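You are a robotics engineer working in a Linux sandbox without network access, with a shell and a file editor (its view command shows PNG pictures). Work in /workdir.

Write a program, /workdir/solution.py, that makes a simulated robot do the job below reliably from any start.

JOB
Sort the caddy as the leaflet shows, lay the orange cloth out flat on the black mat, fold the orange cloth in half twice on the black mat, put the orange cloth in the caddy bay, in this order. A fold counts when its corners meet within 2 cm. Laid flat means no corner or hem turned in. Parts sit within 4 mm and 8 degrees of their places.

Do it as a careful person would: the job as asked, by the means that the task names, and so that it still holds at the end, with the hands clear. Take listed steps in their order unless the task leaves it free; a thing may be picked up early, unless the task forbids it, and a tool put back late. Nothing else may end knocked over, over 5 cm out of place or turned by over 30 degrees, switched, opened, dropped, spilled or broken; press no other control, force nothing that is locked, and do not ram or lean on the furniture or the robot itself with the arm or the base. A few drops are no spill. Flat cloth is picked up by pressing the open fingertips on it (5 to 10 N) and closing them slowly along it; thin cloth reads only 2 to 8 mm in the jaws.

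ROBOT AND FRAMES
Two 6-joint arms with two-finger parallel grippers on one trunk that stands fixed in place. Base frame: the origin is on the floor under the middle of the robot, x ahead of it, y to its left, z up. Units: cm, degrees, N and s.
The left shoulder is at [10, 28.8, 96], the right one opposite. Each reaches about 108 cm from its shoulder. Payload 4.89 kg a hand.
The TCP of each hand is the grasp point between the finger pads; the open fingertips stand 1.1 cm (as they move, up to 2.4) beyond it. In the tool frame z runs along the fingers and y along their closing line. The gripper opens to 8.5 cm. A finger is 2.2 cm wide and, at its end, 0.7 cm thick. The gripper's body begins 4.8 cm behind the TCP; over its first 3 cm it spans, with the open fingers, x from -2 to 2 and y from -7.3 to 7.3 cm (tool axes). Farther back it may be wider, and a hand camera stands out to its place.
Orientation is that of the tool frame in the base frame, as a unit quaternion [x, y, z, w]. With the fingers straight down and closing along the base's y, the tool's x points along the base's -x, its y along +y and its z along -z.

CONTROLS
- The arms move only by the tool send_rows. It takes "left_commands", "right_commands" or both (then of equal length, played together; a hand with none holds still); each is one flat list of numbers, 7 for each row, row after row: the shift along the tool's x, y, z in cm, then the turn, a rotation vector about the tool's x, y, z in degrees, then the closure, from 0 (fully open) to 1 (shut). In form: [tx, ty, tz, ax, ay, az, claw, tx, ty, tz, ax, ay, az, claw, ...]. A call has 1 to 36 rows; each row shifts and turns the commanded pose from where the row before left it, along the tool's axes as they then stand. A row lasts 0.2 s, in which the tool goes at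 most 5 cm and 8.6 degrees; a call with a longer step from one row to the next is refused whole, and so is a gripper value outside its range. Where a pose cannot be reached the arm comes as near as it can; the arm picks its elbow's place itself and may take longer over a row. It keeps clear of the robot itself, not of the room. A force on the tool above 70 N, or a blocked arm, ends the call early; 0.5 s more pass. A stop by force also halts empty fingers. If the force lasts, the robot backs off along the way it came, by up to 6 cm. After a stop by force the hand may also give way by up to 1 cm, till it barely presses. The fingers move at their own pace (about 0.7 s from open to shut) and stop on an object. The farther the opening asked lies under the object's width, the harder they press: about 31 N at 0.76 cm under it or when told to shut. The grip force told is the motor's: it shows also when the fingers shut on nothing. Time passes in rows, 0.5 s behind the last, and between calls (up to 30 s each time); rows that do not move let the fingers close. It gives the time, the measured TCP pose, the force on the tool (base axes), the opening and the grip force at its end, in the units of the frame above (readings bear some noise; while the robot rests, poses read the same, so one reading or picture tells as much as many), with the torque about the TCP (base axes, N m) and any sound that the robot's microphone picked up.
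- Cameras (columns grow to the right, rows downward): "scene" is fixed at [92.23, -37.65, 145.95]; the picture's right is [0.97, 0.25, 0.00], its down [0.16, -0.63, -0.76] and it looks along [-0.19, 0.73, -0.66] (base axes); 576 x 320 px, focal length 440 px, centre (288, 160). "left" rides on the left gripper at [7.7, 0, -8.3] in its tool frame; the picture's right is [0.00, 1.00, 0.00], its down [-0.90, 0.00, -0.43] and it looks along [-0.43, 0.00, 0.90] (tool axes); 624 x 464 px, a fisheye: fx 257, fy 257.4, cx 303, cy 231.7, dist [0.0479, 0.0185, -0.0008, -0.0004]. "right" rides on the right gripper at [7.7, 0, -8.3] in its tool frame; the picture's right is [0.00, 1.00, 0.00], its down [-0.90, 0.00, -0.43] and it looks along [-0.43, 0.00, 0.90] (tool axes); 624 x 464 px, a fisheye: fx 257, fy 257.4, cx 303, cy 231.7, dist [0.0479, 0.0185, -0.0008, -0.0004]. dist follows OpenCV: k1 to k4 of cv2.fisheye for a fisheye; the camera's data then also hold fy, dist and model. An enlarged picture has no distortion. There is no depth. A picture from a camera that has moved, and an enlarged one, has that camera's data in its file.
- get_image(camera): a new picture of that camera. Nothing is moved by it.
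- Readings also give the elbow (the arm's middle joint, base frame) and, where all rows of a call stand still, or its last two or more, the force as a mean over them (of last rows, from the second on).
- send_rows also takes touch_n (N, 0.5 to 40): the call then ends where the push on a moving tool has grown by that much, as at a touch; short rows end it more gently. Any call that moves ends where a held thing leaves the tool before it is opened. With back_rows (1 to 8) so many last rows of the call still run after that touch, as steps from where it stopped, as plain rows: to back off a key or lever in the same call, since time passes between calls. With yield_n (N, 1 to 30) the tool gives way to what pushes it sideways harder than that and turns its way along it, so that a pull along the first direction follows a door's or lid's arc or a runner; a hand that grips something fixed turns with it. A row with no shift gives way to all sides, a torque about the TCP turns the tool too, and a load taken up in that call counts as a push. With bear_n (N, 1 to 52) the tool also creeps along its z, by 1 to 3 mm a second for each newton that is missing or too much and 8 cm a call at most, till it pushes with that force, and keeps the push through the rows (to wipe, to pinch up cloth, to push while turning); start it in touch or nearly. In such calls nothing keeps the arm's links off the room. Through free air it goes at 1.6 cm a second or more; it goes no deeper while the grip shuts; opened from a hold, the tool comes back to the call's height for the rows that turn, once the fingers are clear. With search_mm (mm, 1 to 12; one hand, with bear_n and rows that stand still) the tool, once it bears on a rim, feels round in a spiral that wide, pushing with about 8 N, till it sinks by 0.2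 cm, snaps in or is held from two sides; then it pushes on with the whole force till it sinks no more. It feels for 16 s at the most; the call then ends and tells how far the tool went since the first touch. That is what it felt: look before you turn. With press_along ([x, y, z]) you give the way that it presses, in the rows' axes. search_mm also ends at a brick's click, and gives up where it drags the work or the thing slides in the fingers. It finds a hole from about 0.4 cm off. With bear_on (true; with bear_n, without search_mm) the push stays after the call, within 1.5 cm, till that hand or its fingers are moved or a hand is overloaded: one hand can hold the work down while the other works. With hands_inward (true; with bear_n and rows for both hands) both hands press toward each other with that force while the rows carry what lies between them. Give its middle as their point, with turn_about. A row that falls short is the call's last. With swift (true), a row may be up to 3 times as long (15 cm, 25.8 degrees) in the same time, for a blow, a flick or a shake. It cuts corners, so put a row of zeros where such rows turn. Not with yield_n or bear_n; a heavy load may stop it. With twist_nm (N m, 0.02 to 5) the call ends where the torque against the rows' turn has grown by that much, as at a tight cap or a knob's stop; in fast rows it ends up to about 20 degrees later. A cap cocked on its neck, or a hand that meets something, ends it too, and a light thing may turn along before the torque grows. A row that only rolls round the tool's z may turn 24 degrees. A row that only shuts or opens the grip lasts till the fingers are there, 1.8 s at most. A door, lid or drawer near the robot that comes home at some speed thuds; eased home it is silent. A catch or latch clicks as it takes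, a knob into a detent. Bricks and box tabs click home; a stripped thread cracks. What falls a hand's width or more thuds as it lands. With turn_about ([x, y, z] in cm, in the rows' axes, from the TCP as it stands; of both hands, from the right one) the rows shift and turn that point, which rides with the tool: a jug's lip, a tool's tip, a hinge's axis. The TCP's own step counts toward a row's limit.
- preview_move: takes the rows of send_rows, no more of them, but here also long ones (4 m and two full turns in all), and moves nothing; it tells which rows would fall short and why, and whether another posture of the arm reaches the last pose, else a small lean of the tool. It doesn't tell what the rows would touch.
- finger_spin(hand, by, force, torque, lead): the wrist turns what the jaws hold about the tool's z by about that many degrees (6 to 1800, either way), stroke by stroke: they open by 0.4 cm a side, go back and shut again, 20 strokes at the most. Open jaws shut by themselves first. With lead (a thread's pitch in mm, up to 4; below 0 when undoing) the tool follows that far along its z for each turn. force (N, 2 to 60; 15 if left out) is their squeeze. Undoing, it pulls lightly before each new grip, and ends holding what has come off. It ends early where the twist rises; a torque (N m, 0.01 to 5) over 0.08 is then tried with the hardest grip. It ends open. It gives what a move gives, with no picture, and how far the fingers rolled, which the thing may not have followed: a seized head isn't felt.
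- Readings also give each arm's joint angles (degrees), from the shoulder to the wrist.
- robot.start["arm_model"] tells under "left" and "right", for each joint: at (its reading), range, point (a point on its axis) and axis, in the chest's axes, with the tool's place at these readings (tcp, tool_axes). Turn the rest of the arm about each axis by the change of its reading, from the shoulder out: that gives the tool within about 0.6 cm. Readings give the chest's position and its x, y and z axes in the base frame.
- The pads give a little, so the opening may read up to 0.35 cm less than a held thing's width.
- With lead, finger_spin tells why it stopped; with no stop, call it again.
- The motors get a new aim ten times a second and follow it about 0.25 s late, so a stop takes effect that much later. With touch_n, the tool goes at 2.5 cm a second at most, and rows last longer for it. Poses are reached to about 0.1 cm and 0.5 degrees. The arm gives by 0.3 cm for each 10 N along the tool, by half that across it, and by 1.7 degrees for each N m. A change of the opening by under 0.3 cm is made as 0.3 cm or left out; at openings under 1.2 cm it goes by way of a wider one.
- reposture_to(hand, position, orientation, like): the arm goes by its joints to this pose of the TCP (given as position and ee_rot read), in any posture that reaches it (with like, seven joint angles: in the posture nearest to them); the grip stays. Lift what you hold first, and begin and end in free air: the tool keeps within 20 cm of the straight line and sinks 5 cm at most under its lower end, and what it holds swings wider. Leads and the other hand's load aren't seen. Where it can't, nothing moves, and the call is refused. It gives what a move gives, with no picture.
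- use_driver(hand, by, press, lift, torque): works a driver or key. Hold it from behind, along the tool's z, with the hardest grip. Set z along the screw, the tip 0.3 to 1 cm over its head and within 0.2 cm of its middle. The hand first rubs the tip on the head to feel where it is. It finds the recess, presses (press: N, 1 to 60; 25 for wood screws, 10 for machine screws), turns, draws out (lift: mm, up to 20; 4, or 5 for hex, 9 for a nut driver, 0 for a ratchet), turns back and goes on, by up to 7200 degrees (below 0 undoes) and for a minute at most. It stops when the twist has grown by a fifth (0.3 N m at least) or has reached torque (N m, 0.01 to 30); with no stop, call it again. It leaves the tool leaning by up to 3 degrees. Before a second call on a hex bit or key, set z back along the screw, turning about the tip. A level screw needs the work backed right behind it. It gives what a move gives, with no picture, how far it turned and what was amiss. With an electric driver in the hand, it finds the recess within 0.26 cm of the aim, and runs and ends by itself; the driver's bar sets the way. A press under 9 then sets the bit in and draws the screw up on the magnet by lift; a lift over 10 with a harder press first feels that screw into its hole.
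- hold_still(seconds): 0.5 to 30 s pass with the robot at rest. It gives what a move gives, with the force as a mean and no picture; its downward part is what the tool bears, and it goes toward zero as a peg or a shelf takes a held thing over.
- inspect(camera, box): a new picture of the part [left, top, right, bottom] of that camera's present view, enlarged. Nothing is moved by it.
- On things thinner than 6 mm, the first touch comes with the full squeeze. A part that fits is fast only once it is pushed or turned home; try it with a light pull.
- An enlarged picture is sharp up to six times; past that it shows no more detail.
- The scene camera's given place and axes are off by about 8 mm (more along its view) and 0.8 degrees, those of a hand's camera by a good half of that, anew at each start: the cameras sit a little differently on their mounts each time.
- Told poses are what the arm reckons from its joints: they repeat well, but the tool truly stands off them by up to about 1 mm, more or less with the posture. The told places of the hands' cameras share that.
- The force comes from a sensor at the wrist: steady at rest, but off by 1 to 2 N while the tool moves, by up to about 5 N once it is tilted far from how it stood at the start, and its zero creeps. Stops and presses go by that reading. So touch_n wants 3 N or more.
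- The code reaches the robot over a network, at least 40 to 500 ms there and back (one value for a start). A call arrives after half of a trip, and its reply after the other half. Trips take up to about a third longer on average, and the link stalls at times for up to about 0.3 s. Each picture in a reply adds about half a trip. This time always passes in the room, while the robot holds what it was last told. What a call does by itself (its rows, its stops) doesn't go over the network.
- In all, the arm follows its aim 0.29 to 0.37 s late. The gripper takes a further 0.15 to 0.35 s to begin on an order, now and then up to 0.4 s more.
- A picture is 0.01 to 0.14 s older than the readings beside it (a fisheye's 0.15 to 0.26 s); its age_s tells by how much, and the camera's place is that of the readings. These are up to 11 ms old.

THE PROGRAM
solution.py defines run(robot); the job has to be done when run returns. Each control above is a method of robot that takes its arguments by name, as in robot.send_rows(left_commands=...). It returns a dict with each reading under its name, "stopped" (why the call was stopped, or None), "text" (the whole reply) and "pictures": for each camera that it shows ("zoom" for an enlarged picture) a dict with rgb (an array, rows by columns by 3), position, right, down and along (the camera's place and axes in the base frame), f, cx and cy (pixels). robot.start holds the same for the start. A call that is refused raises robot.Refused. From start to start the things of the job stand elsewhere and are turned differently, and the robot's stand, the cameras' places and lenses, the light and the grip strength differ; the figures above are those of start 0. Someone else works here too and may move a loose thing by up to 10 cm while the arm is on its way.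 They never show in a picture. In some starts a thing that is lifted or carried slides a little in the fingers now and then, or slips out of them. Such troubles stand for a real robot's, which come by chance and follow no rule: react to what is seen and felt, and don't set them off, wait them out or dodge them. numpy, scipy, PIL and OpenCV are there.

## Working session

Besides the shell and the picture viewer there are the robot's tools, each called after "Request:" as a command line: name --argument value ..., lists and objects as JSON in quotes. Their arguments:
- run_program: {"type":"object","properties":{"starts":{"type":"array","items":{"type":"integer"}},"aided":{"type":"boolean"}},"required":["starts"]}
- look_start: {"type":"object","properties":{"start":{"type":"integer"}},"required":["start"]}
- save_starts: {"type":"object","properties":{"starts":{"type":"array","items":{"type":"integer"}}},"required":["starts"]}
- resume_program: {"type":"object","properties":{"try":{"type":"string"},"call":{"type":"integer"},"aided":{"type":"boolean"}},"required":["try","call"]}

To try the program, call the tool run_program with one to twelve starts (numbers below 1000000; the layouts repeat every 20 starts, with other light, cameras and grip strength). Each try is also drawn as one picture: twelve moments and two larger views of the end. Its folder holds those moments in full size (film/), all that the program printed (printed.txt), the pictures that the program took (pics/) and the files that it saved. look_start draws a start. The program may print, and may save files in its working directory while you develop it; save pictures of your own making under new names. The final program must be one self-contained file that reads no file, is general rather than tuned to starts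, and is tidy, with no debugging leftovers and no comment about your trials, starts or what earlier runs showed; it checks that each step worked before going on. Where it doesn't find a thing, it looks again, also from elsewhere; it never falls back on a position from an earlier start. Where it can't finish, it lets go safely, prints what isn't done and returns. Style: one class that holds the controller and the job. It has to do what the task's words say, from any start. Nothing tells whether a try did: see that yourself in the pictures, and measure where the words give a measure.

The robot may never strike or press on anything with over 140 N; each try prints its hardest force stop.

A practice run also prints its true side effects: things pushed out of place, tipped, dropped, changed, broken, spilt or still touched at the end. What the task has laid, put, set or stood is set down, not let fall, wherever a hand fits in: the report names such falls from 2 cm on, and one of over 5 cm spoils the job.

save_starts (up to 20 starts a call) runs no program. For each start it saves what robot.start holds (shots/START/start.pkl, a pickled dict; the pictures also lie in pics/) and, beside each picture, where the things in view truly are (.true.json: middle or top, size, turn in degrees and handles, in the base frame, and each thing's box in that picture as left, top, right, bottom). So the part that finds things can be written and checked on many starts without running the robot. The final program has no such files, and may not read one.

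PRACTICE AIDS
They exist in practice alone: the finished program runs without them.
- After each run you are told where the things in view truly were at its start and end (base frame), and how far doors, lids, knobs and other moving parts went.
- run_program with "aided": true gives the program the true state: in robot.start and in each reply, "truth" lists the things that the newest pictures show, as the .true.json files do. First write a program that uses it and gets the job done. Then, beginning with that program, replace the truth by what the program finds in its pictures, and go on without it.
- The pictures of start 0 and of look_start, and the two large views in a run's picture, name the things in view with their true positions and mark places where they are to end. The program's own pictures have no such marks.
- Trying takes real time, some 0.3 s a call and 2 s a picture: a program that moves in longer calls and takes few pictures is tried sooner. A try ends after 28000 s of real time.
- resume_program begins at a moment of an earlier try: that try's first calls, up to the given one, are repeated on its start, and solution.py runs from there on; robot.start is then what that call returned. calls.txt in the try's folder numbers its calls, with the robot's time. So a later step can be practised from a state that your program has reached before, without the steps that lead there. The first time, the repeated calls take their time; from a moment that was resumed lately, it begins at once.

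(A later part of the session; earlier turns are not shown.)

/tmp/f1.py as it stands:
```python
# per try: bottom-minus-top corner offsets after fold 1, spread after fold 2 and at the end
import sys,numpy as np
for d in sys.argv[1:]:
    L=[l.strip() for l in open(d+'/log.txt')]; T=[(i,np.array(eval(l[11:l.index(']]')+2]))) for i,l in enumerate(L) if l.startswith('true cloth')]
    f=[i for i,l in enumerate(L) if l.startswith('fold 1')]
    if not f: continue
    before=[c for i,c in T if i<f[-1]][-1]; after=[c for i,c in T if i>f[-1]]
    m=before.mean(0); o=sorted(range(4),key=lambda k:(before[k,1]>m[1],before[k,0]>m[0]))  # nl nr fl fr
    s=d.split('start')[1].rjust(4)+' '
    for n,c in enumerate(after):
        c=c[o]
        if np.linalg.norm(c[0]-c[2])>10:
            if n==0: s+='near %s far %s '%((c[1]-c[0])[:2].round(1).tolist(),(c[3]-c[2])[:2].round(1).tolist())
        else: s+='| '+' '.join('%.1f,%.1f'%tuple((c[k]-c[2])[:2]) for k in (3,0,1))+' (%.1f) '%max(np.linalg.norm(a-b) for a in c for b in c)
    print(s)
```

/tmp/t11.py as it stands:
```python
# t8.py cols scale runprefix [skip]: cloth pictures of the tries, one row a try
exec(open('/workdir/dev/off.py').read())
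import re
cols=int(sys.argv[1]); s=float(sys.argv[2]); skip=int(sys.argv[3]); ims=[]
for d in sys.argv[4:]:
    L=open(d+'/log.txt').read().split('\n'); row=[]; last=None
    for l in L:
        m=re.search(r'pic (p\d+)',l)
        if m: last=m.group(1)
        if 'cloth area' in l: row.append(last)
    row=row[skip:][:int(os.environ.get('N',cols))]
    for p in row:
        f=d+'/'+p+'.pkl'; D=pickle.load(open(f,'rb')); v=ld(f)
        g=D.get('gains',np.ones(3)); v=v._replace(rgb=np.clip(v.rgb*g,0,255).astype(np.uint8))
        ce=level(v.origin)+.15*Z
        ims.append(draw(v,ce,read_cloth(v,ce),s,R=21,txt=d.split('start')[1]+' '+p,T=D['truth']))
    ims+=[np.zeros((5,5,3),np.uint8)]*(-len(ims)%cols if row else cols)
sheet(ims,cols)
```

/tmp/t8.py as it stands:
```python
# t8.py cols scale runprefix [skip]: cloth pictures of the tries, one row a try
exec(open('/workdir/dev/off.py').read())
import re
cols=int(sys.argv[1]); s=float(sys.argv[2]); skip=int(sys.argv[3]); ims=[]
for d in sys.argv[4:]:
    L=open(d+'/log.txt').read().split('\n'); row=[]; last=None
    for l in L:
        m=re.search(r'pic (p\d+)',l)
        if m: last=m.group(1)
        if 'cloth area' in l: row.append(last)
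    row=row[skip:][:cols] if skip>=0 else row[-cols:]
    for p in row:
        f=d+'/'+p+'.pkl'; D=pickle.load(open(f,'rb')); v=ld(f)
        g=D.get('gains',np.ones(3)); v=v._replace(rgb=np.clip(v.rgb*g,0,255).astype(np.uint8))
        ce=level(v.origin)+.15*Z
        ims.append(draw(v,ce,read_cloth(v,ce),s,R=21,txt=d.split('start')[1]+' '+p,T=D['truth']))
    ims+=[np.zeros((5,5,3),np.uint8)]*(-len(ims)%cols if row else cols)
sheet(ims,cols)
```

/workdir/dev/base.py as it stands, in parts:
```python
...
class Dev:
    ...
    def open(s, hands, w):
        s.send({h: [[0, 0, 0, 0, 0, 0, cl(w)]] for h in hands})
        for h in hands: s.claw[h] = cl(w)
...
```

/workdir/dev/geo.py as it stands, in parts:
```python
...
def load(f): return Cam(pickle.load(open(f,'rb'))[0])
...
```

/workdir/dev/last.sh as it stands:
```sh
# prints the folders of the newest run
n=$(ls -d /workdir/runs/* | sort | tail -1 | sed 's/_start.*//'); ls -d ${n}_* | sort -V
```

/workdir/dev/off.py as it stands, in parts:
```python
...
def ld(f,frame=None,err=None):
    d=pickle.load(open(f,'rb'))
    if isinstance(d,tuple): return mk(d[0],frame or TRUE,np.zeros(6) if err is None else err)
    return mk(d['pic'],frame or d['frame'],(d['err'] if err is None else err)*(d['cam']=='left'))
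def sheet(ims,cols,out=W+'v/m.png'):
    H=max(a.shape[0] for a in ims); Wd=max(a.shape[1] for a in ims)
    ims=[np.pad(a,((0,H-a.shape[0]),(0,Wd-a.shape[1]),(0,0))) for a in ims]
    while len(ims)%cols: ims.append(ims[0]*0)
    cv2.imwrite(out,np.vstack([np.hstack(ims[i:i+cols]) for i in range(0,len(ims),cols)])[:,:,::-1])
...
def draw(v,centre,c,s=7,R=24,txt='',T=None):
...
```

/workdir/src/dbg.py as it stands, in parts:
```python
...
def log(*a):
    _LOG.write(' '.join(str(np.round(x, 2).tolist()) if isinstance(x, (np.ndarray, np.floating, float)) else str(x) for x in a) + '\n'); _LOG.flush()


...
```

Request:
run_program --starts '[20,21,22,23,24,25,26,27,28,29,30,31]' --aided true

```text
start 20: the program ran to its end; ended at 702 s after 343 calls; force stops 0; side effects: none; picture: runs/039_start20/film.png
truly, at the start (base frame, cm): blue guitar polish bottle middle [83.8, 27.0, 79.1], turned -45.0 degrees; yellow fretboard oil bottle middle [88.5, 22.3, 78.6], turned -45.0 degrees; green string cleaner bottle middle [77.4, 25.2, 78.1], turned -45.0 degrees; white nut lubricant bottle middle [86.8, 15.9, 77.6], turned -45.0 degrees; red wax pot middle [75.7, 18.9, 76.5], turned -45.0 degrees; purple coarse fret eraser middle [80.4, 14.2, 76.7], turned -45.0 degrees; pink fine fret eraser middle [82.1, 20.6, 76.7], turned -45.0 degrees; orange cloth middle [96.6, 35.7, 75.6], its own corners [[96.6, 45.8, 74.1], [87.1, 35.0, 74.1], [99.2, 26.5, 74.1], [108.1, 36.4, 74.2]], 32% lying open; black mat top [66.5, 44.6, 74.2], turned -45.0 degrees; caddy bay top [82.1, 20.6, 74.7], turned -45.0 degrees; blue t-shirt middle [32.9, 81.8, 77.1], its own corners (two of the hem, then the upper outer ends) [[25.4, 80.7, 74.4], [29.5, 80.1,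 74.4], [39.2, 78.3, 74.3], [22.3, 84.5, 74.3]], the middle of its top edge [43.8, 88.8, 75.6], 18% lying open; care kit caddy middle [86.3, 16.3, 75.3], turned -45.0 degrees
truly, at the end (base frame, cm): blue guitar polish bottle middle [95.7, 16.5, 79.1], turned -45.0 degrees; yellow fretboard oil bottle middle [100.0, 12.0, 78.6], turned -45.0 degrees; green string cleaner bottle middle [91.8, 12.6, 78.1], turned -43.0 degrees; white nut lubricant bottle middle [96.7, 8.7, 77.6], turned -45.0 degrees; red wax pot middle [87.0, 7.8, 76.5], turned -45.0 degrees; purple coarse fret eraser middle [93.7, 5.7, 76.7], turned -45.0 degrees; pink fine fret eraser middle [90.5, 2.5, 76.7], turned -45.0 degrees; orange cloth middle [81.6, 19.4, 75.2], its own corners [[82.9, 9.7, 74.8], [83.5, 10.8, 75.7], [82.3, 10.4, 74.8], [83.2, 10.8, 74.9]], 27% lying open; black mat top [66.5, 44.6, 74.2], turned -45.0 degrees; caddy bay top [82.1, 20.6, 74.7], turned -45.0 degrees; care kit caddy middle [86.3, 16.3, 75.3], turned -45.0 degrees
The caddy is sorted, and the folded cloth lies in its bay.

start 21: the program ran to its end; ended at 1333 s after 660 calls; force stops 0; side effects: none; picture: runs/039_start21/film.png
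truly, at the start (base frame, cm): blue guitar polish bottle middle [83.8, 27.0, 79.1], turned -45.0 degrees; yellow fretboard oil bottle middle [88.5, 22.3, 78.6], turned -45.0 degrees; green string cleaner bottle middle [77.4, 25.3, 78.1], turned -45.0 degrees; white nut lubricant bottle middle [86.8, 15.9, 77.6], turned -45.0 degrees; red wax pot middle [75.7, 18.9, 76.5], turned -45.0 degrees; purple coarse fret eraser middle [80.4, 14.2, 76.7], turned -45.0 degrees; pink fine fret eraser middle [82.1, 20.6, 76.7], turned -45.0 degrees; orange cloth middle [96.6, 35.7, 75.6], its own corners [[96.6, 45.8, 74.1], [87.1, 35.0, 74.1], [99.2, 26.5, 74.1], [108.1, 36.4, 74.2]], 32% lying open; black mat top [66.5, 44.6, 74.2], turned -45.0 degrees; caddy bay top [82.1, 20.6, 74.7], turned -45.0 degrees
truly, at the end (base frame, cm): blue guitar polish bottle middle [95.6, 16.4, 79.1], turned -41.0 degrees; yellow fretboard oil bottle middle [100.1, 12.0, 78.6], turned -45.0 degrees; green string cleaner bottle middle [91.8, 12.5, 78.1], turned -45.0 degrees; white nut lubricant bottle middle [96.8, 8.9, 77.6], turned -46.0 degrees; red wax pot middle [86.9, 7.8, 76.5], turned -39.0 degrees; purple coarse fret eraser middle [93.7, 5.7, 76.7], turned -45.0 degrees; pink fine fret eraser middle [90.6, 2.5, 76.7], turned -44.0 degrees; orange cloth middle [70.7, 45.2, 74.4], its own corners [[51.3, 43.0, 74.8], [70.4, 29.2, 74.3], [90.2, 46.8, 74.3], [68.6, 63.0, 75.4]], 100% lying open; black mat top [66.5, 44.6, 74.2], turned -45.0 degrees; caddy bay top [82.1, 20.6, 74.7], turned -45.0 degrees; leaflet middle [102.5, 57.9, 87.3], turned -44.0 degrees
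Stopped: the cloth would not lie flat. Not done: lay the cloth flat, fold the cloth twice, put the cloth in the bay.

start 22: the program ran to its end; ended at 684 s after 376 calls; force stops 0; side effects: none; picture: runs/039_start22/film.png
truly, at the start (base frame, cm): blue guitar polish bottle middle [83.8, 27.0, 79.1], turned -45.0 degrees; yellow fretboard oil bottle middle [88.5, 22.3, 78.6], turned -45.0 degrees; green string cleaner bottle middle [77.4, 25.3, 78.1], turned -45.0 degrees; white nut lubricant bottle middle [86.8, 15.9, 77.6], turned -45.0 degrees; red wax pot middle [75.7, 18.9, 76.5], turned -45.0 degrees; purple coarse fret eraser middle [80.4, 14.2, 76.7], turned -45.0 degrees; pink fine fret eraser middle [82.1, 20.6, 76.7], turned -45.0 degrees; orange cloth middle [96.6, 35.7, 75.6], its own corners [[96.6, 45.8, 74.1], [87.1, 35.0, 74.1], [99.2, 26.5, 74.1], [108.1, 36.4, 74.2]], 32% lying open; black mat top [66.5, 44.6, 74.2], turned -45.0 degrees; caddy bay top [82.1, 20.6, 74.7], turned -45.0 degrees; blue t-shirt middle [32.8, 81.8, 77.1], its own corners (two of the hem, then the upper outer ends) [[25.4, 80.7, 74.4], [29.5, 80.1, 74.4], [39.2, 78.4, 74.3], [22.3, 84.5, 74.3]], the middle of its top edge [43.8, 88.8, 75.6], 18% lying open
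truly, at the end (base frame, cm): blue guitar polish bottle middle [95.7, 16.3, 79.1], turned -45.0 degrees; yellow fretboard oil bottle middle [100.0, 12.0, 78.6], turned -45.0 degrees; green string cleaner bottle middle [91.8, 12.5, 78.1], turned -44.0 degrees; white nut lubricant bottle middle [96.7, 8.7, 77.6], turned -44.0 degrees; red wax pot middle [86.9, 7.7, 76.5], turned -45.0 degrees; purple coarse fret eraser middle [93.7, 5.6, 76.7], turned -45.0 degrees; pink fine fret eraser middle [90.6, 2.5, 76.7], turned -45.0 degrees; orange cloth middle [82.5, 19.6, 75.5], its own corners [[80.9, 10.2, 74.8], [82.5, 11.2, 75.3], [80.8, 10.8, 74.8], [81.5, 11.1, 74.9]], 26% lying open; black mat top [66.5, 44.6, 74.2], turned -45.0 degrees; caddy bay top [82.1, 20.6, 74.7], turned -45.0 degrees; care kit caddy middle [86.3, 16.3, 75.3], turned -45.0 degrees
The caddy is sorted, and the folded cloth lies in its bay.

start 23: the program ran to its end; ended at 698 s after 342 calls; force stops 0; side effects: none; picture: runs/039_start23/film.png
truly, at the start (base frame, cm): blue guitar polish bottle middle [83.8, 27.0, 79.1], turned -45.0 degrees; yellow fretboard oil bottle middle [88.5, 22.3, 78.6], turned -45.0 degrees; green string cleaner bottle middle [77.4, 25.3, 78.1], turned -45.0 degrees; white nut lubricant bottle middle [86.8, 15.9, 77.6], turned -45.0 degrees; red wax pot middle [75.7, 18.9, 76.5], turned -45.0 degrees; purple coarse fret eraser middle [80.4, 14.2, 76.7], turned -45.0 degrees; pink fine fret eraser middle [82.1, 20.6, 76.7], turned -45.0 degrees; orange cloth middle [96.6, 35.7, 75.6], its own corners [[96.6, 45.8, 74.1], [87.1, 35.0, 74.1], [99.2, 26.5, 74.1], [108.1, 36.4, 74.2]], 32% lying open; black mat top [66.5, 44.6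, 74.2], turned -45.0 degrees; caddy bay top [82.1, 20.6, 74.7], turned -45.0 degrees; care kit caddy middle [86.3, 16.4, 75.3], turned -45.0 degrees; blue t-shirt middle [32.8, 81.8, 77.1], its own corners (two of the hem, then the upper outer ends) [[25.4, 80.7, 74.4], [29.5, 80.1, 74.4], [39.2, 78.4, 74.3], [22.3, 84.5, 74.3]], the middle of its top edge [43.8, 88.8, 75.6], 18% lying open
truly, at the end (base frame, cm): blue guitar polish bottle middle [95.6, 16.3, 79.1], turned -46.0 degrees; yellow fretboard oil bottle middle [100.0, 11.9, 78.6], turned -45.0 degrees; green string cleaner bottle middle [91.7, 12.5, 78.1], turned -45.0 degrees; white nut lubricant bottle middle [96.8, 8.6, 77.6], turned -45.0 degrees; red wax pot middle [86.9, 7.7, 76.5], turned -46.0 degrees; purple coarse fret eraser middle [93.7, 5.5, 76.7], turned -45.0 degrees; pink fine fret eraser middle [90.5, 2.5, 76.7], turned -45.0 degrees; orange cloth middle [82.3, 20.2, 75.2], its own corners [[81.7, 10.5, 75.1], [81.9, 11.2, 75.7], [80.9, 11.2, 74.8], [81.4, 11.3, 74.9]], 28% lying open; black mat top [66.5, 44.6, 74.2], turned -45.0 degrees; caddy bay top [82.1, 20.6, 74.7], turned -45.0 degrees; care kit caddy middle [86.3, 16.3, 75.3], turned -45.0 degrees
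The caddy is sorted, and the folded cloth lies in its bay.

start 24: the program ran to its end; ended at 742 s after 341 calls; force stops 0; side effects: none; picture: runs/039_start24/film.png
truly, at the start (base frame, cm): blue guitar polish bottle middle [83.8, 27.0, 79.1], turned -45.0 degrees; yellow fretboard oil bottle middle [88.5, 22.3, 78.6], turned -45.0 degrees; green string cleaner bottle middle [77.4, 25.2, 78.1], turned -45.0 degrees; white nut lubricant bottle middle [86.8, 15.9, 77.6], turned -45.0 degrees; red wax pot middle [75.7, 18.9, 76.5], turned -45.0 degrees; purple coarse fret eraser middle [80.4, 14.2, 76.7], turned -45.0 degrees; pink fine fret eraser middle [82.1, 20.6, 76.7], turned -45.0 degrees; orange cloth middle [96.6, 35.7, 75.6], its own corners [[96.6, 45.8, 74.1], [87.1, 35.0, 74.1], [99.2, 26.5, 74.1], [108.1, 36.4, 74.2]], 32% lying open; black mat top [66.5, 44.6, 74.2], turned -45.0 degrees; caddy bay top [82.1, 20.6, 74.7], turned -45.0 degrees; care kit caddy middle [86.3, 16.3, 75.3], turned -45.0 degrees
truly, at the end (base frame, cm): blue guitar polish bottle middle [95.6, 16.4, 79.1], turned -43.0 degrees; yellow fretboard oil bottle middle [100.0, 11.9, 78.6], turned -46.0 degrees; green string cleaner bottle middle [91.7, 12.5, 78.1], turned -45.0 degrees; white nut lubricant bottle middle [96.7, 8.6, 77.6], turned -45.0 degrees; red wax pot middle [87.0, 7.8, 76.5], turned -45.0 degrees; purple coarse fret eraser middle [93.7, 5.6, 76.7], turned -45.0 degrees; pink fine fret eraser middle [90.5, 2.5, 76.7], turned -45.0 degrees; orange cloth middle [82.5, 20.1, 75.5], its own corners [[81.8, 10.8, 74.9], [82.6, 11.8, 75.5], [81.3, 11.2, 74.8], [82.0, 11.4, 74.9]], 27% lying open; black mat top [66.5, 44.6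, 74.2], turned -45.0 degrees; caddy bay top [82.1, 20.6, 74.7], turned -45.0 degrees; care kit caddy middle [86.3, 16.3, 75.3], turned -45.0 degrees
The caddy is sorted, and the folded cloth lies in its bay.

start 25: the program ran to its end; ended at 775 s after 353 calls; force stops 0; side effects: none; picture: runs/039_start25/film.png
truly, at the start (base frame, cm): blue guitar polish bottle middle [83.8, 27.0, 79.1], turned -45.0 degrees; yellow fretboard oil bottle middle [88.5, 22.3, 78.6], turned -45.0 degrees; green string cleaner bottle middle [77.4, 25.2, 78.1], turned -45.0 degrees; white nut lubricant bottle middle [86.8, 15.9, 77.6], turned -45.0 degrees; red wax pot middle [75.7, 18.9, 76.5], turned -45.0 degrees; purple coarse fret eraser middle [80.4, 14.2, 76.7], turned -45.0 degrees; pink fine fret eraser middle [82.1, 20.6, 76.7], turned -45.0 degrees; orange cloth middle [96.6, 35.7, 75.6], its own corners [[96.6, 45.8, 74.1], [87.1, 35.0, 74.1], [99.2, 26.5, 74.1], [108.1, 36.4, 74.2]], 32% lying open; black mat top [66.5, 44.6, 74.2], turned -45.0 degrees; caddy bay top [82.1, 20.6, 74.7], turned -45.0 degrees
truly, at the end (base frame, cm): blue guitar polish bottle middle [95.6, 16.3, 79.1], turned -46.0 degrees; yellow fretboard oil bottle middle [99.9, 12.0, 78.6], turned -45.0 degrees; green string cleaner bottle middle [91.8, 12.5, 78.1], turned -45.0 degrees; white nut lubricant bottle middle [96.7, 8.7, 77.6], turned -45.0 degrees; red wax pot middle [87.0, 7.7, 76.5], turned -46.0 degrees; purple coarse fret eraser middle [93.7, 5.7, 76.7], turned -45.0 degrees; pink fine fret eraser middle [90.5, 2.5, 76.7], turned -45.0 degrees; orange cloth middle [82.0, 20.0, 75.2], its own corners [[81.6, 10.4, 75.0], [82.2, 11.2, 75.7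], [81.2, 10.7, 74.8], [81.7, 10.9, 74.9]], 28% lying open; black mat top [66.5, 44.6, 74.2], turned -45.0 degrees; caddy bay top [82.1, 20.6, 74.7], turned -45.0 degrees; care kit caddy middle [86.3, 16.3, 75.3], turned -45.0 degrees
The caddy is sorted, and the folded cloth lies in its bay.

start 26: the program ran to its end; ended at 674 s after 342 calls; force stops 0; side effects: none; picture: runs/039_start26/film.png
truly, at the start (base frame, cm): blue guitar polish bottle middle [83.8, 27.0, 79.1], turned -45.0 degrees; yellow fretboard oil bottle middle [88.5, 22.3, 78.6], turned -45.0 degrees; green string cleaner bottle middle [77.4, 25.3, 78.1], turned -45.0 degrees; white nut lubricant bottle middle [86.8, 15.9, 77.6], turned -45.0 degrees; red wax pot middle [75.7, 18.9, 76.5], turned -45.0 degrees; purple coarse fret eraser middle [80.4, 14.2, 76.7], turned -45.0 degrees; pink fine fret eraser middle [82.1, 20.6, 76.7], turned -45.0 degrees; orange cloth middle [96.6, 35.7, 75.6], its own corners [[96.6, 45.8, 74.1], [87.1, 35.0, 74.1], [99.2, 26.5, 74.1], [108.1, 36.4, 74.2]], 32% lying open; black mat top [66.5, 44.6, 74.2], turned -45.0 degrees; caddy bay top [82.1, 20.6, 74.7], turned -45.0 degrees
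truly, at the end (base frame, cm): blue guitar polish bottle middle [95.7, 16.4, 79.1], turned -45.0 degrees; yellow fretboard oil bottle middle [100.1, 11.9, 78.6], turned -45.0 degrees; green string cleaner bottle middle [91.8, 12.6, 78.1], turned -45.0 degrees; white nut lubricant bottle middle [96.7, 8.7, 77.6], turned -45.0 degrees; red wax pot middle [87.0, 7.8, 76.5], turned -45.0 degrees; purple coarse fret eraser middle [93.7, 5.5, 76.7], turned -45.0 degrees; pink fine fret eraser middle [90.5, 2.5, 76.7], turned -45.0 degrees; orange cloth middle [81.8, 19.7, 75.1], its own corners [[82.4, 9.7, 74.8], [82.7, 10.4, 75.5], [82.0, 10.8, 74.8], [82.5, 10.9, 74.9]], 27% lying open; black mat top [66.5, 44.6, 74.2], turned -45.0 degrees; caddy bay top [82.1, 20.6, 74.7], turned -45.0 degrees; care kit caddy middle [86.3, 16.4, 75.3], turned -45.0 degrees
The caddy is sorted, and the folded cloth lies in its bay.

start 27: the program ran to its end; ended at 746 s after 344 calls; force stops 0; side effects: none; picture: runs/039_start27/film.png
truly, at the start (base frame, cm): blue guitar polish bottle middle [83.8, 27.0, 79.1], turned -45.0 degrees; yellow fretboard oil bottle middle [88.5, 22.3, 78.6], turned -45.0 degrees; green string cleaner bottle middle [77.4, 25.2, 78.1], turned -45.0 degrees; white nut lubricant bottle middle [86.8, 15.9, 77.6], turned -45.0 degrees; red wax pot middle [75.7, 18.9, 76.5], turned -45.0 degrees; purple coarse fret eraser middle [80.4, 14.2, 76.7], turned -45.0 degrees; pink fine fret eraser middle [82.1, 20.6, 76.7], turned -45.0 degrees; orange cloth middle [96.6, 35.7, 75.6], its own corners [[96.6, 45.8, 74.1], [87.1, 35.0, 74.1], [99.2, 26.5, 74.1], [108.1, 36.4, 74.2]], 32% lying open; black mat top [66.5, 44.6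, 74.2], turned -45.0 degrees; caddy bay top [82.1, 20.6, 74.7], turned -45.0 degrees; blue t-shirt middle [32.9, 81.8, 77.1], its own corners (two of the hem, then the upper outer ends) [[25.4, 80.7, 74.4], [29.5, 80.1, 74.4], [39.2, 78.3, 74.3], [22.3, 84.5, 74.3]], the middle of its top edge [43.8, 88.8, 75.6], 18% lying open
truly, at the end (base frame, cm): blue guitar polish bottle middle [95.6, 16.4, 79.1], turned -46.0 degrees; yellow fretboard oil bottle middle [100.0, 11.9, 78.6], turned -45.0 degrees; green string cleaner bottle middle [91.8, 12.5, 78.1], turned -45.0 degrees; white nut lubricant bottle middle [96.7, 8.7, 77.6], turned -45.0 degrees; red wax pot middle [86.9, 7.7, 76.5], turned -45.0 degrees; purple coarse fret eraser middle [93.6, 5.6, 76.7], turned -45.0 degrees; pink fine fret eraser middle [90.6, 2.5, 76.7], turned -44.0 degrees; orange cloth middle [82.1, 20.1, 75.1], its own corners [[82.7, 10.4, 74.8], [83.1, 11.1, 75.6], [82.6, 11.0, 74.8], [83.3, 11.1, 74.9]], 28% lying open; black mat top [66.5, 44.6, 74.2], turned -45.0 degrees; caddy bay top [82.1, 20.6, 74.7], turned -45.0 degrees; care kit caddy middle [86.3, 16.3, 75.3], turned -45.0 degrees
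The caddy is sorted, and the folded cloth lies in its bay.

start 28: the program ran to its end; ended at 610 s after 348 calls; force stops 0; side effects: none; picture: runs/039_start28/film.png
truly, at the start (base frame, cm): blue guitar polish bottle middle [83.8, 27.0, 79.1], turned -45.0 degrees; yellow fretboard oil bottle middle [88.5, 22.3, 78.6], turned -45.0 degrees; green string cleaner bottle middle [77.4, 25.2, 78.1], turned -45.0 degrees; white nut lubricant bottle middle [86.8, 15.9, 77.6], turned -45.0 degrees; red wax pot middle [75.7, 18.9, 76.5], turned -45.0 degrees; purple coarse fret eraser middle [80.4, 14.2, 76.7], turned -45.0 degrees; pink fine fret eraser middle [82.1, 20.6, 76.7], turned -45.0 degrees; orange cloth middle [96.6, 35.7, 75.6], its own corners [[96.6, 45.8, 74.1], [87.1, 35.0, 74.1], [99.2, 26.5, 74.1], [108.1, 36.4, 74.2]], 32% lying open; black mat top [66.5, 44.6, 74.2], turned -45.0 degrees; caddy bay top [82.1, 20.6, 74.7], turned -45.0 degrees
truly, at the end (base frame, cm): blue guitar polish bottle middle [95.8, 16.4, 79.1], turned -45.0 degrees; yellow fretboard oil bottle middle [100.0, 12.0, 78.6], turned -45.0 degrees; green string cleaner bottle middle [91.9, 12.6, 78.1], turned -45.0 degrees; white nut lubricant bottle middle [96.7, 8.7, 77.6], turned -45.0 degrees; red wax pot middle [87.0, 7.8, 76.5], turned -44.0 degrees; purple coarse fret eraser middle [93.7, 5.7, 76.7], turned -45.0 degrees; pink fine fret eraser middle [90.7, 2.4, 76.7], turned -45.0 degrees; orange cloth middle [81.8, 19.7, 75.2], its own corners [[82.3, 9.9, 74.9], [83.0, 10.9, 75.5], [82.0, 10.6, 74.8], [82.5, 10.7, 74.9]], 27% lying open; black mat top [66.5, 44.6, 74.2], turned -45.0 degrees; caddy bay top [82.1, 20.6, 74.7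], turned -45.0 degrees; care kit caddy middle [86.4, 16.3, 75.3], turned -45.0 degrees
The caddy is sorted, and the folded cloth lies in its bay.

start 29: the program ran to its end; ended at 667 s after 353 calls; force stops 0; side effects: none; picture: runs/039_start29/film.png
truly, at the start (base frame, cm): blue guitar polish bottle middle [83.8, 27.0, 79.1], turned -45.0 degrees; yellow fretboard oil bottle middle [88.5, 22.3, 78.6], turned -45.0 degrees; green string cleaner bottle middle [77.4, 25.2, 78.1], turned -45.0 degrees; white nut lubricant bottle middle [86.8, 15.9, 77.6], turned -45.0 degrees; red wax pot middle [75.7, 18.9, 76.5], turned -45.0 degrees; purple coarse fret eraser middle [80.4, 14.2, 76.7], turned -45.0 degrees; pink fine fret eraser middle [82.1, 20.6, 76.7], turned -45.0 degrees; orange cloth middle [96.6, 35.7, 75.6], its own corners [[96.6, 45.8, 74.1], [87.1, 35.0, 74.1], [99.2, 26.5, 74.1], [108.1, 36.4, 74.2]], 32% lying open; black mat top [66.5, 44.6, 74.2], turned -45.0 degrees; caddy bay top [82.1, 20.6, 74.7], turned -45.0 degrees
truly, at the end (base frame, cm): blue guitar polish bottle middle [95.6, 16.4, 79.1], turned -46.0 degrees; yellow fretboard oil bottle middle [100.0, 11.9, 78.6], turned -45.0 degrees; green string cleaner bottle middle [91.8, 12.4, 78.1], turned -45.0 degrees; white nut lubricant bottle middle [96.7, 8.7, 77.6], turned -45.0 degrees; red wax pot middle [86.9, 7.7, 76.5], turned -45.0 degrees; purple coarse fret eraser middle [93.6, 5.6, 76.7], turned -45.0 degrees; pink fine fret eraser middle [90.6, 2.5, 76.7], turned -45.0 degrees; orange cloth middle [81.7, 19.6, 75.3], its own corners [[82.2, 10.3, 75.0], [83.1, 11.3, 75.8], [81.1, 10.1, 74.8], [82.8, 10.7, 74.9]], 28% lying open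; black mat top [66.5, 44.6, 74.2], turned -45.0 degrees; caddy bay top [82.1, 20.6, 74.7], turned -45.0 degrees; care kit caddy middle [86.3, 16.3, 75.3], turned -45.0 degrees
The caddy is sorted, and the folded cloth lies in its bay.

start 30: the program ran to its end; ended at 638 s after 339 calls; force stops 0; side effects: none; picture: runs/039_start30/film.png
truly, at the start (base frame, cm): blue guitar polish bottle middle [83.8, 27.0, 79.1], turned -45.0 degrees; yellow fretboard oil bottle middle [88.5, 22.3, 78.6], turned -45.0 degrees; green string cleaner bottle middle [77.4, 25.2, 78.1], turned -45.0 degrees; white nut lubricant bottle middle [86.8, 15.9, 77.6], turned -45.0 degrees; red wax pot middle [75.7, 18.9, 76.5], turned -45.0 degrees; purple coarse fret eraser middle [80.4, 14.2, 76.7], turned -45.0 degrees; pink fine fret eraser middle [82.1, 20.6, 76.7], turned -45.0 degrees; orange cloth middle [96.6, 35.7, 75.6], its own corners [[96.6, 45.8, 74.1], [87.1, 35.0, 74.1], [99.2, 26.5, 74.1], [108.1, 36.4, 74.2]], 32% lying open; black mat top [66.5, 44.6, 74.2], turned -45.0 degrees; caddy bay top [82.1, 20.6, 74.7], turned -45.0 degrees
truly, at the end (base frame, cm): blue guitar polish bottle middle [95.6, 16.3, 79.1], turned -45.0 degrees; yellow fretboard oil bottle middle [99.9, 11.9, 78.6], turned -37.0 degrees; green string cleaner bottle middle [91.7, 12.5, 78.1], turned -45.0 degrees; white nut lubricant bottle middle [96.8, 8.7, 77.6], turned -45.0 degrees; red wax pot middle [87.0, 7.8, 76.5], turned -45.0 degrees; purple coarse fret eraser middle [93.7, 5.6, 76.7], turned -45.0 degrees; pink fine fret eraser middle [90.5, 2.5, 76.7], turned -44.0 degrees; orange cloth middle [82.4, 20.2, 75.2], its own corners [[81.7,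 10.8, 75.0], [82.0, 11.3, 76.0], [80.8, 11.2, 74.8], [81.5, 11.4, 74.9]], 28% lying open; black mat top [66.5, 44.6, 74.2], turned -45.0 degrees; caddy bay top [82.1, 20.6, 74.7], turned -45.0 degrees; care kit caddy middle [86.3, 16.3, 75.3], turned -45.0 degrees
The caddy is sorted, and the folded cloth lies in its bay.

start 31: the program ran to its end; ended at 727 s after 374 calls; force stops 0; side effects: none; picture: runs/039_start31/film.png
truly, at the start (base frame, cm): blue guitar polish bottle middle [83.8, 27.0, 79.1], turned -45.0 degrees; yellow fretboard oil bottle middle [88.5, 22.3, 78.6], turned -45.0 degrees; green string cleaner bottle middle [77.4, 25.2, 78.1], turned -45.0 degrees; white nut lubricant bottle middle [86.8, 15.9, 77.6], turned -45.0 degrees; red wax pot middle [75.7, 18.9, 76.5], turned -45.0 degrees; purple coarse fret eraser middle [80.4, 14.2, 76.7], turned -45.0 degrees; pink fine fret eraser middle [82.1, 20.6, 76.7], turned -45.0 degrees; orange cloth middle [96.6, 35.7, 75.6], its own corners [[96.6, 45.8, 74.1], [87.1, 35.0, 74.1], [99.2, 26.5, 74.1], [108.1, 36.4, 74.2]], 32% lying open; black mat top [66.5, 44.6, 74.2], turned -45.0 degrees; caddy bay top [82.1, 20.6, 74.7], turned -45.0 degrees; care kit caddy middle [86.3, 16.3, 75.3], turned -45.0 degrees
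truly, at the end (base frame, cm): blue guitar polish bottle middle [95.6, 16.3, 79.1], turned -46.0 degrees; yellow fretboard oil bottle middle [100.0, 12.0, 78.6], turned -45.0 degrees; green string cleaner bottle middle [91.8, 12.4, 78.1], turned -45.0 degrees; white nut lubricant bottle middle [96.7, 8.6, 77.6], turned -45.0 degrees; red wax pot middle [87.0, 7.7, 76.5], turned -45.0 degrees; purple coarse fret eraser middle [93.7, 5.6, 76.7], turned -45.0 degrees; pink fine fret eraser middle [90.5, 2.5, 76.7], turned -45.0 degrees; orange cloth middle [82.9, 20.7, 75.7], its own corners [[82.2, 9.7, 74.8], [83.5, 11.3, 75.3], [82.0, 16.3, 74.8], [84.0, 12.5, 74.8]], 28% lying open; black mat top [66.5, 44.6, 74.2], turned -45.0 degrees; caddy bay top [82.1, 20.6, 74.7], turned -45.0 degrees; care kit caddy middle [86.3, 16.3, 75.3], turned -45.0 degrees
The caddy is sorted, and the folded cloth lies in its bay.
```

```bash
cd /workdir; python3 /tmp/sum.py $(sh dev/last.sh); python3 /tmp/f1.py $(sh dev/last.sh)
```

```text
20: y b w g r p p | A0.31 flank | A0.44 sweep | A0.75 pull1 | A0.76 pull3 | A1.0 c1 | A1.0 P0.29/0.29 | A0.51(m0.8) [13.82x27.68 b0.89] | A0.5(m1.0) o2.12 E0.25 | A0.26(m1.5) [13.84x13.82 b0.56] | A0.25(m1.6) o2.24 E0.44 | A0.24(m1.6) [13.51x13.45 b0.55] DONE
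21: y b #70 STOP stopped in row 10 (left hand): the held thing left the tool; the comma b w g r p p | A0.31 flank | A0.46 sweep | A0.77 pull1 | A0.81 pull3 | A1.0 c1 | A0.96 pull2 | A0.92 pull1 | A0.93 hang P0.28/0.24 #323 STOP stopped in row 18 (right hand): the held thing left the tool; the comm | A0.54 pull1 | A0.58 pull3 | A0.67 pull2 | A0.67 pull1 | A0.7 pull1 | A0.7 pull0 | A0.72 pull2 | A0.75 pull3 | A0.81 pull0 | A0.81 pull1 | A0.78 pull3 | A0.92 pull2 | A0.96 pull0 | A0.94 pull2 | A0.97 pull0 | A0.95 hang #473 STOP stopped in row 3 (right hand): the held thing left the tool; the comma P0.0/0.21 P0.0 | A0.94 pull1 | A0.96 pull3 | A0.97 pull1 | A0.96 hang P0.24/0.21 | A0.94 pull2 | A0.98 pull1 | A0.97 pull3 | A0.99 pull1 | A0.99 hang #571 STOP stopped in row 3 (left hand): the held thing left the tool; the comman P0.32/0.0 P0.35 | A0.86 pull1 | A0.98 pull3 | A0.99 pull1 | A0.99 pull3 | A1.0 bring | A1.0 hang P0.28/0.21 | A0.96 pull2 | A0.99 cloth, square = self.lay_flat(cloth) RuntimeError: the cloth would not lie flat
22: y b w g r p down-0.06,0:2.06 down-0.2,0:2.06 down0.08,0:0.11 p | A0.31 flank | A0.47 sweep | A0.77 pull2 | A0.93 pull0 | A0.93 pull2 | A0.94 pull3 | A0.99 pull1 | A1.01 c3 | A1.01 P0.27/0.27 | A0.52(m1.0) [13.91x27.72 b1.16] | A0.5(m1.1) o2.04 E0.23 | A0.26(m1.4) [13.89x13.8 b0.53] | A0.24(m1.7) o2.89 E0.44 | A0.23(m1.9) [12.67x13.6 b1.14] DONE
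23: y b w g r p p | A0.31 flank | A0.47 sweep | A0.76 pull1 | A0.8 pull3 | A1.0 c1 | A1.01 P0.29/0.31 | A0.51(m0.8) [13.85x27.53 b0.98] | A0.5(m1.1) o2.08 E0.29 | A0.26(m0.9) [13.81x13.78 b0.81] | A0.24(m2.1) o3.21 E0.47 | A0.25(m1.4) [13.64x13.57 b0.78] DONE
24: y b w g r p p | A0.31 flank | A0.45 sweep | A0.75 pull1 | A0.74 pull3 | A0.99 c1 | A1.0 P0.29/0.33 | A0.51(m1.0) [13.83x27.5 b1.02] | A0.5(m1.3) o2.04 E0.29 | A0.26(m1.0) [13.76x13.71 b0.65] | A0.25(m1.5) o2.67 E0.48 | A0.23(m1.6) [12.72x13.67 b1.34] DONE
25: y b w g r p p down-0.06,0:2.1 down-0.2,0:2.1 down0.08,0:0.08 | A0.31 flank | A0.45 sweep | A0.76 pull1 | A0.79 pull3 | A0.99 c1 | A1.0 P0.29/0.29 | A0.51(m0.8) [13.82x27.62 b1.09] | A0.5(m1.0) o2.01 E0.24 | A0.26(m1.1) [13.77x13.76 b0.69] | A0.25(m1.5) o2.47 E0.48 | A0.25(m1.4) [13.54x13.81 b0.64] DONE
26: y b w g r p p | A0.32 flank | A0.48 sweep | A0.77 pull1 | A0.81 pull3 | A1.01 c1 | A1.01 P0.29/0.24 | A0.52(m0.7) [13.91x27.75 b0.89] | A0.51(m1.0) o2.07 E0.24 | A0.26(m1.6) [13.89x14.03 b0.43] | A0.25(m1.4) o2.67 E0.45 | A0.25(m1.1) [13.73x13.46 b0.56] DONE
27: y b w g r p p | A0.31 flank | A0.44 sweep | A0.79 pull1 | A0.77 pull3 | A1.01 c1 | A1.02 P0.28/0.28 | A0.51(m1.0) [13.91x27.6 b1.04] | A0.51(m1.4) o2.0 E0.24 | A0.26(m1.3) [13.79x13.94 b0.56] | A0.25(m1.4) o2.52 E0.44 | A0.25(m1.1) [13.57x13.57 b0.52] DONE
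28: y b w g r p p | A0.31 flank | A0.43 sweep | A0.75 pull1 | A0.75 pull3 | A1.0 c1 | A1.01 P0.29/0.29 | A0.52(m0.7) [13.92x27.64 b0.98] | A0.5(m1.0) o2.03 E0.23 | A0.26(m1.1) [13.79x13.75 b0.62] | A0.24(m1.4) o2.58 E0.43 | A0.25(m1.4) [13.61x13.64 b0.63] DONE
29: y b w g r p p | A0.31 flank | A0.45 sweep | A0.74 pull2 | A0.89 pull0 | A0.92 pull3 | A0.97 pull1 | A1.0 c3 | A1.0 P0.27/0.24 | A0.51(m1.0) [13.82x27.58 b1.12] | A0.5(m1.1) o1.98 E0.27 | A0.26(m1.0) [13.91x13.75 b0.62] | A0.25(m1.7) o2.46 E0.48 | A0.25(m2.5) [13.64x14.07 b0.57] DONE
30: y b w g r p p | A0.31 flank | A0.45 sweep | A0.75 pull1 | A0.76 pull3 | A1.0 c1 | A1.01 P0.28/0.28 | A0.51(m0.8) [13.8x27.67 b0.87] | A0.5(m1.4) o2.29 E0.24 | A0.26(m0.8) [13.89x13.75 b0.75] | A0.25(m1.8) o2.7 E0.48 | A0.25(m1.7) [13.66x13.6 b0.77] DONE
31: y b w g r p p | A0.31 flank | A0.46 sweep | A0.79 pull1 | A0.77 pull3 | A0.89 pull2 | A0.96 pull0 | A0.97 pull1 | A1.0 c3 | A1.0 c1 | A0.99 P0.33/0.23 | A0.51(m1.2) [13.84x27.47 b1.04] | A0.5(m1.1) o1.82 E0.26 | A0.27(m3.8) [13.84x14.44 b0.92] | A0.25(m3.5) o2.79 E0.33 | A0.25(m6.6) [12.69x14.73 b1.14] DONE
  20 near [0.4, 0.5] far [0.2, 0.7] | 0.2,0.7 -0.4,1.4 0.1,1.0 (1.5) | 0.0,-0.4 0.6,-1.3 0.1,-1.1 (1.6) | -0.4,-0.9 0.6,-1.0 0.2,0.2 (1.6) 
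  22 near [0.4, 0.8] far [0.1, 0.8] | 0.1,0.8 -0.4,1.3 -0.1,0.2 (1.4) | -0.2,-0.4 0.4,-0.8 0.3,-0.2 (1.7) | -0.3,-0.7 0.2,-1.0 0.6,0.8 (1.9) 
  23 near [0.6, 0.2] far [0.2, 0.3] | 0.3,0.4 -0.5,0.4 0.0,0.1 (0.9) | -0.2,-0.1 0.7,-0.1 0.3,-1.0 (2.1) | -0.3,-0.5 0.8,-0.4 0.5,0.3 (1.4) 
  24 near [0.7, 0.3] far [0.2, 0.6] | 0.2,0.5 -0.3,0.9 0.3,0.3 (1.0) | -0.2,-0.3 0.4,-0.7 0.0,-0.4 (1.5) | -0.3,-0.6 0.3,-0.5 0.2,0.7 (1.6) 
  25 near [0.5, 0.5] far [0.1, 0.6] | 0.2,0.6 -0.2,0.8 0.3,0.3 (1.1) | -0.2,-0.3 0.4,-0.7 0.1,-0.4 (1.5) | -0.2,-0.5 0.3,-0.5 0.1,0.5 (1.4) 
  26 near [0.5, 0.4] far [0.1, 0.5] | 0.2,0.4 -0.5,1.5 -0.1,1.1 (1.6) | -0.1,-0.3 0.5,-0.9 0.2,-1.3 (1.4) | -0.3,-0.4 0.7,-0.9 0.5,-0.2 (1.1) 
  27 near [0.4, 0.4] far [0.2, 0.4] | 0.2,0.2 -0.1,1.2 0.4,0.8 (1.3) | -0.1,-0.3 0.0,-1.0 -0.3,-1.4 (1.4) | -0.4,-0.6 0.1,-0.9 -0.1,-0.2 (1.1) 
  28 near [0.5, 0.5] far [0.2, 0.5] | 0.2,0.5 -0.4,1.0 0.0,0.3 (1.1) | -0.2,-0.3 0.4,-0.8 0.0,-0.5 (1.4) | -0.3,-0.4 0.4,-0.7 0.2,0.5 (1.4) 
  29 near [0.4, 0.8] far [0.2, 0.9] | 0.1,0.8 -0.1,1.0 0.2,0.2 (1.0) | -0.1,-0.4 0.2,-0.9 -0.2,-0.3 (1.7) | -0.8,-1.6 -0.2,-0.7 -0.3,0.6 (2.5) 
  30 near [0.2, 0.2] far [0.1, 0.4] | 0.3,0.4 -0.4,0.5 0.0,0.2 (0.8) | -0.3,-0.2 0.5,-0.3 0.5,-0.6 (1.8) | -0.4,-0.6 0.6,-0.3 0.4,0.3 (1.7) 
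  31 near [0.5, 1.1] far [0.2, 1.2] | 0.3,1.1 -0.4,3.8 0.1,2.6 (3.8) | 0.0,-0.8 0.7,-2.9 0.2,-2.6 (3.5) | -4.1,1.3 0.7,-3.2 0.5,-1.2 (6.6) 
```

```bash
cd /workdir && for s in 31 29 24; do grep -A40 "^state 1" runs/039_start$s/log.txt | grep -v "pic p\|cloth area\|bay again" | cut -c1-170; echo; done; N=9 python3 /tmp/t11.py 9 4 2 runs/039_start21; cp v/m.png v/a.png; cat > /tmp/t14.py <<'E'
# last N cloth pictures of the tries, enlarged round the cloth
exec(open('/workdir/dev/off.py').read())
import re
n=int(sys.argv[1]); s=float(sys.argv[2]); R=float(sys.argv[3]); ims=[]
for d in sys.argv[4:]:
    row=[]
    for l in open(d+'/log.txt'):
        m=re.search(r'pic (p\d+)',l)
        if m: last=m.group(1)
        if 'cloth area' in l: row.append((last,np.array(eval(l[l.index('['):l.index(']')+1]))))
    for p,ce in row[-n:]:
        f=d+'/'+p+'.pkl'; D=pickle.load(open(f,'rb')); v=ld(f)
        ims.append(draw(v,ce,None,s,R=R,txt=d.split('start')[1]+' '+p,T=D['truth']))
sheet(ims,n)
E
python3 /tmp/t14.py 5 10 15 runs/039_start{31,29,24}
```

```text
state 1 [4.99, -1.58, 0.0] [-0.03, 1.0, 0.0] 13.84 27.47 1.04
strip [4.99, -1.58, 0.0] [-0.03, 1.0, 0.0] 13.84 27.47 1.04 [[-14.75, 13.75], [-13.87, 14.47]]
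     true cloth [[-2.2, -22.7, -1.4], [-1.7, -21.8, -0.9], [-1.5, 5.7, 0.3], [-1.8, 4.6, 0.4]] 0.52 1.3
overhang 1.82 [5.02, -8.05, 0.0] [0.0, 1.0, 0.0] 13.86 27.24 0.75
  edge grip 0.26 [0.9, -1.9, -1.2]
  fold 2 0.26
     true cloth [[-2.2, 7.1, 0.3], [-1.7, 5.9, 0.8], [-1.5, 4.4, 0.3], [-1.8, 3.3, 0.4]] 0.3 2.4
state 2 [5.16, -1.2, 0.0] [0.02, 1.0, 0.0] 13.84 14.44 0.92
     true cloth [[13.3, -22.1, -1.5], [12.8, -21.8, -0.2], [12.6, -20.0, 0.1], [12.6, -19.2, 0.3]] 0.27 2.0
overhang 2.79 [5.26, -15.34, 0.0] [-0.08, 1.0, 0.0] 13.71 13.79 0.54
  edge grip 0.33 [2.3, 0.1, 2.8]
  over bay 0.26 12.37
     true cloth [[35.7, -13.6, 0.8], [35.5, -11.6, 1.3], [30.9, -9.1, 0.8], [35.0, -10.4, 0.8]] 0.28 3.5
state 2 [28.3, -5.69, 0.0] [-0.08, 1.0, 0.0] 12.69 14.73 1.14
DONE

state 1 [5.18, -1.69, 0.0] [0.04, 1.0, 0.0] 13.82 27.58 1.12
strip [5.18, -1.69, 0.0] [0.04, 1.0, 0.0] 13.82 27.58 1.12 [[-14.86, 13.86], [-13.83, 14.58]]
     true cloth [[-2.1, -22.5, -0.7], [-1.7, -21.5, -1.0], [-1.5, 6.0, 0.2], [-1.6, 5.0, 0.3]] 0.52 1.5
overhang 1.98 [5.02, -7.96, 0.0] [0.01, 1.0, 0.0] 13.73 27.22 0.95
  edge grip 0.27 [4.7, 9.6, 5.9]
  fold 2 0.27
     true cloth [[-1.7, 6.2, 0.3], [-1.4, 5.4, 0.9], [-1.5, 6.0, 0.2], [-1.6, 5.2, 0.3]] 0.27 2.6
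state 2 [5.26, -1.15, 0.0] [0.0, 1.0, 0.0] 13.91 13.75 0.62
     true cloth [[12.6, -22.2, -0.7], [12.2, -21.6, 0.6], [12.3, -21.7, -1.1], [12.4, -21.3, -0.2]] 0.27 2.5
overhang 2.46 [5.19, -15.35, 0.0] [-0.02, 1.0, 0.0] 13.73 13.37 0.36
  edge grip 0.48 [4.2, 7.3, 4.3]
  over bay 0.45 11.88
     true cloth [[35.3, -13.0, 0.9], [35.2, -11.7, 1.7], [34.7, -13.9, 0.7], [35.5, -12.3, 0.8]] 0.28 2.9
state 2 [28.07, -7.18, 0.0] [-0.07, 1.0, 0.0] 13.64 14.07 0.57
DONE

state 1 [4.99, -0.69, 0.0] [-0.03, 1.0, 0.0] 13.83 27.5 1.02
strip [4.99, -0.69, 0.0] [-0.03, 1.0, 0.0] 13.83 27.5 1.02 [[-14.75, 13.52], [-13.96, 14.58]]
     true cloth [[-1.9, -22.7, -0.6], [-1.3, -21.9, -1.4], [-1.7, 5.4, 0.2], [-1.9, 4.8, 0.3]] 0.52 1.4
overhang 2.04 [5.04, -8.11, 0.0] [-0.01, 1.0, 0.0] 13.74 27.18 0.93
  edge grip 0.29 [0.5, 0.0, 0.6]
  fold 2 0.29
     true cloth [[-2.2, 5.6, 0.3], [-1.6, 5.0, 0.9], [-1.7, 5.2, 0.2], [-1.9, 4.7, 0.3]] 0.28 2.2
state 2 [5.14, -1.48, 0.0] [-0.01, 1.0, 0.0] 13.76 13.71 0.65
     true cloth [[12.1, -22.9, -1.1], [11.7, -22.6, 0.1], [11.5, -22.5, -1.4], [11.7, -22.2, -0.6]] 0.25 1.8
overhang 2.67 [5.21, -15.56, 0.0] [0.05, 1.0, 0.0] 13.85 13.24 0.44
  edge grip 0.48 [0.3, -0.5, 3.8]
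  over bay 0.44 11.44
     true cloth [[34.6, -13.1, 0.8], [34.5, -11.9, 1.4], [34.0, -13.2, 0.7], [34.3, -12.6, 0.8]] 0.27 3.1
state 2 [28.33, -6.0, 0.0] [0.0, 1.0, 0.0] 12.72 13.67 1.34
DONE
```

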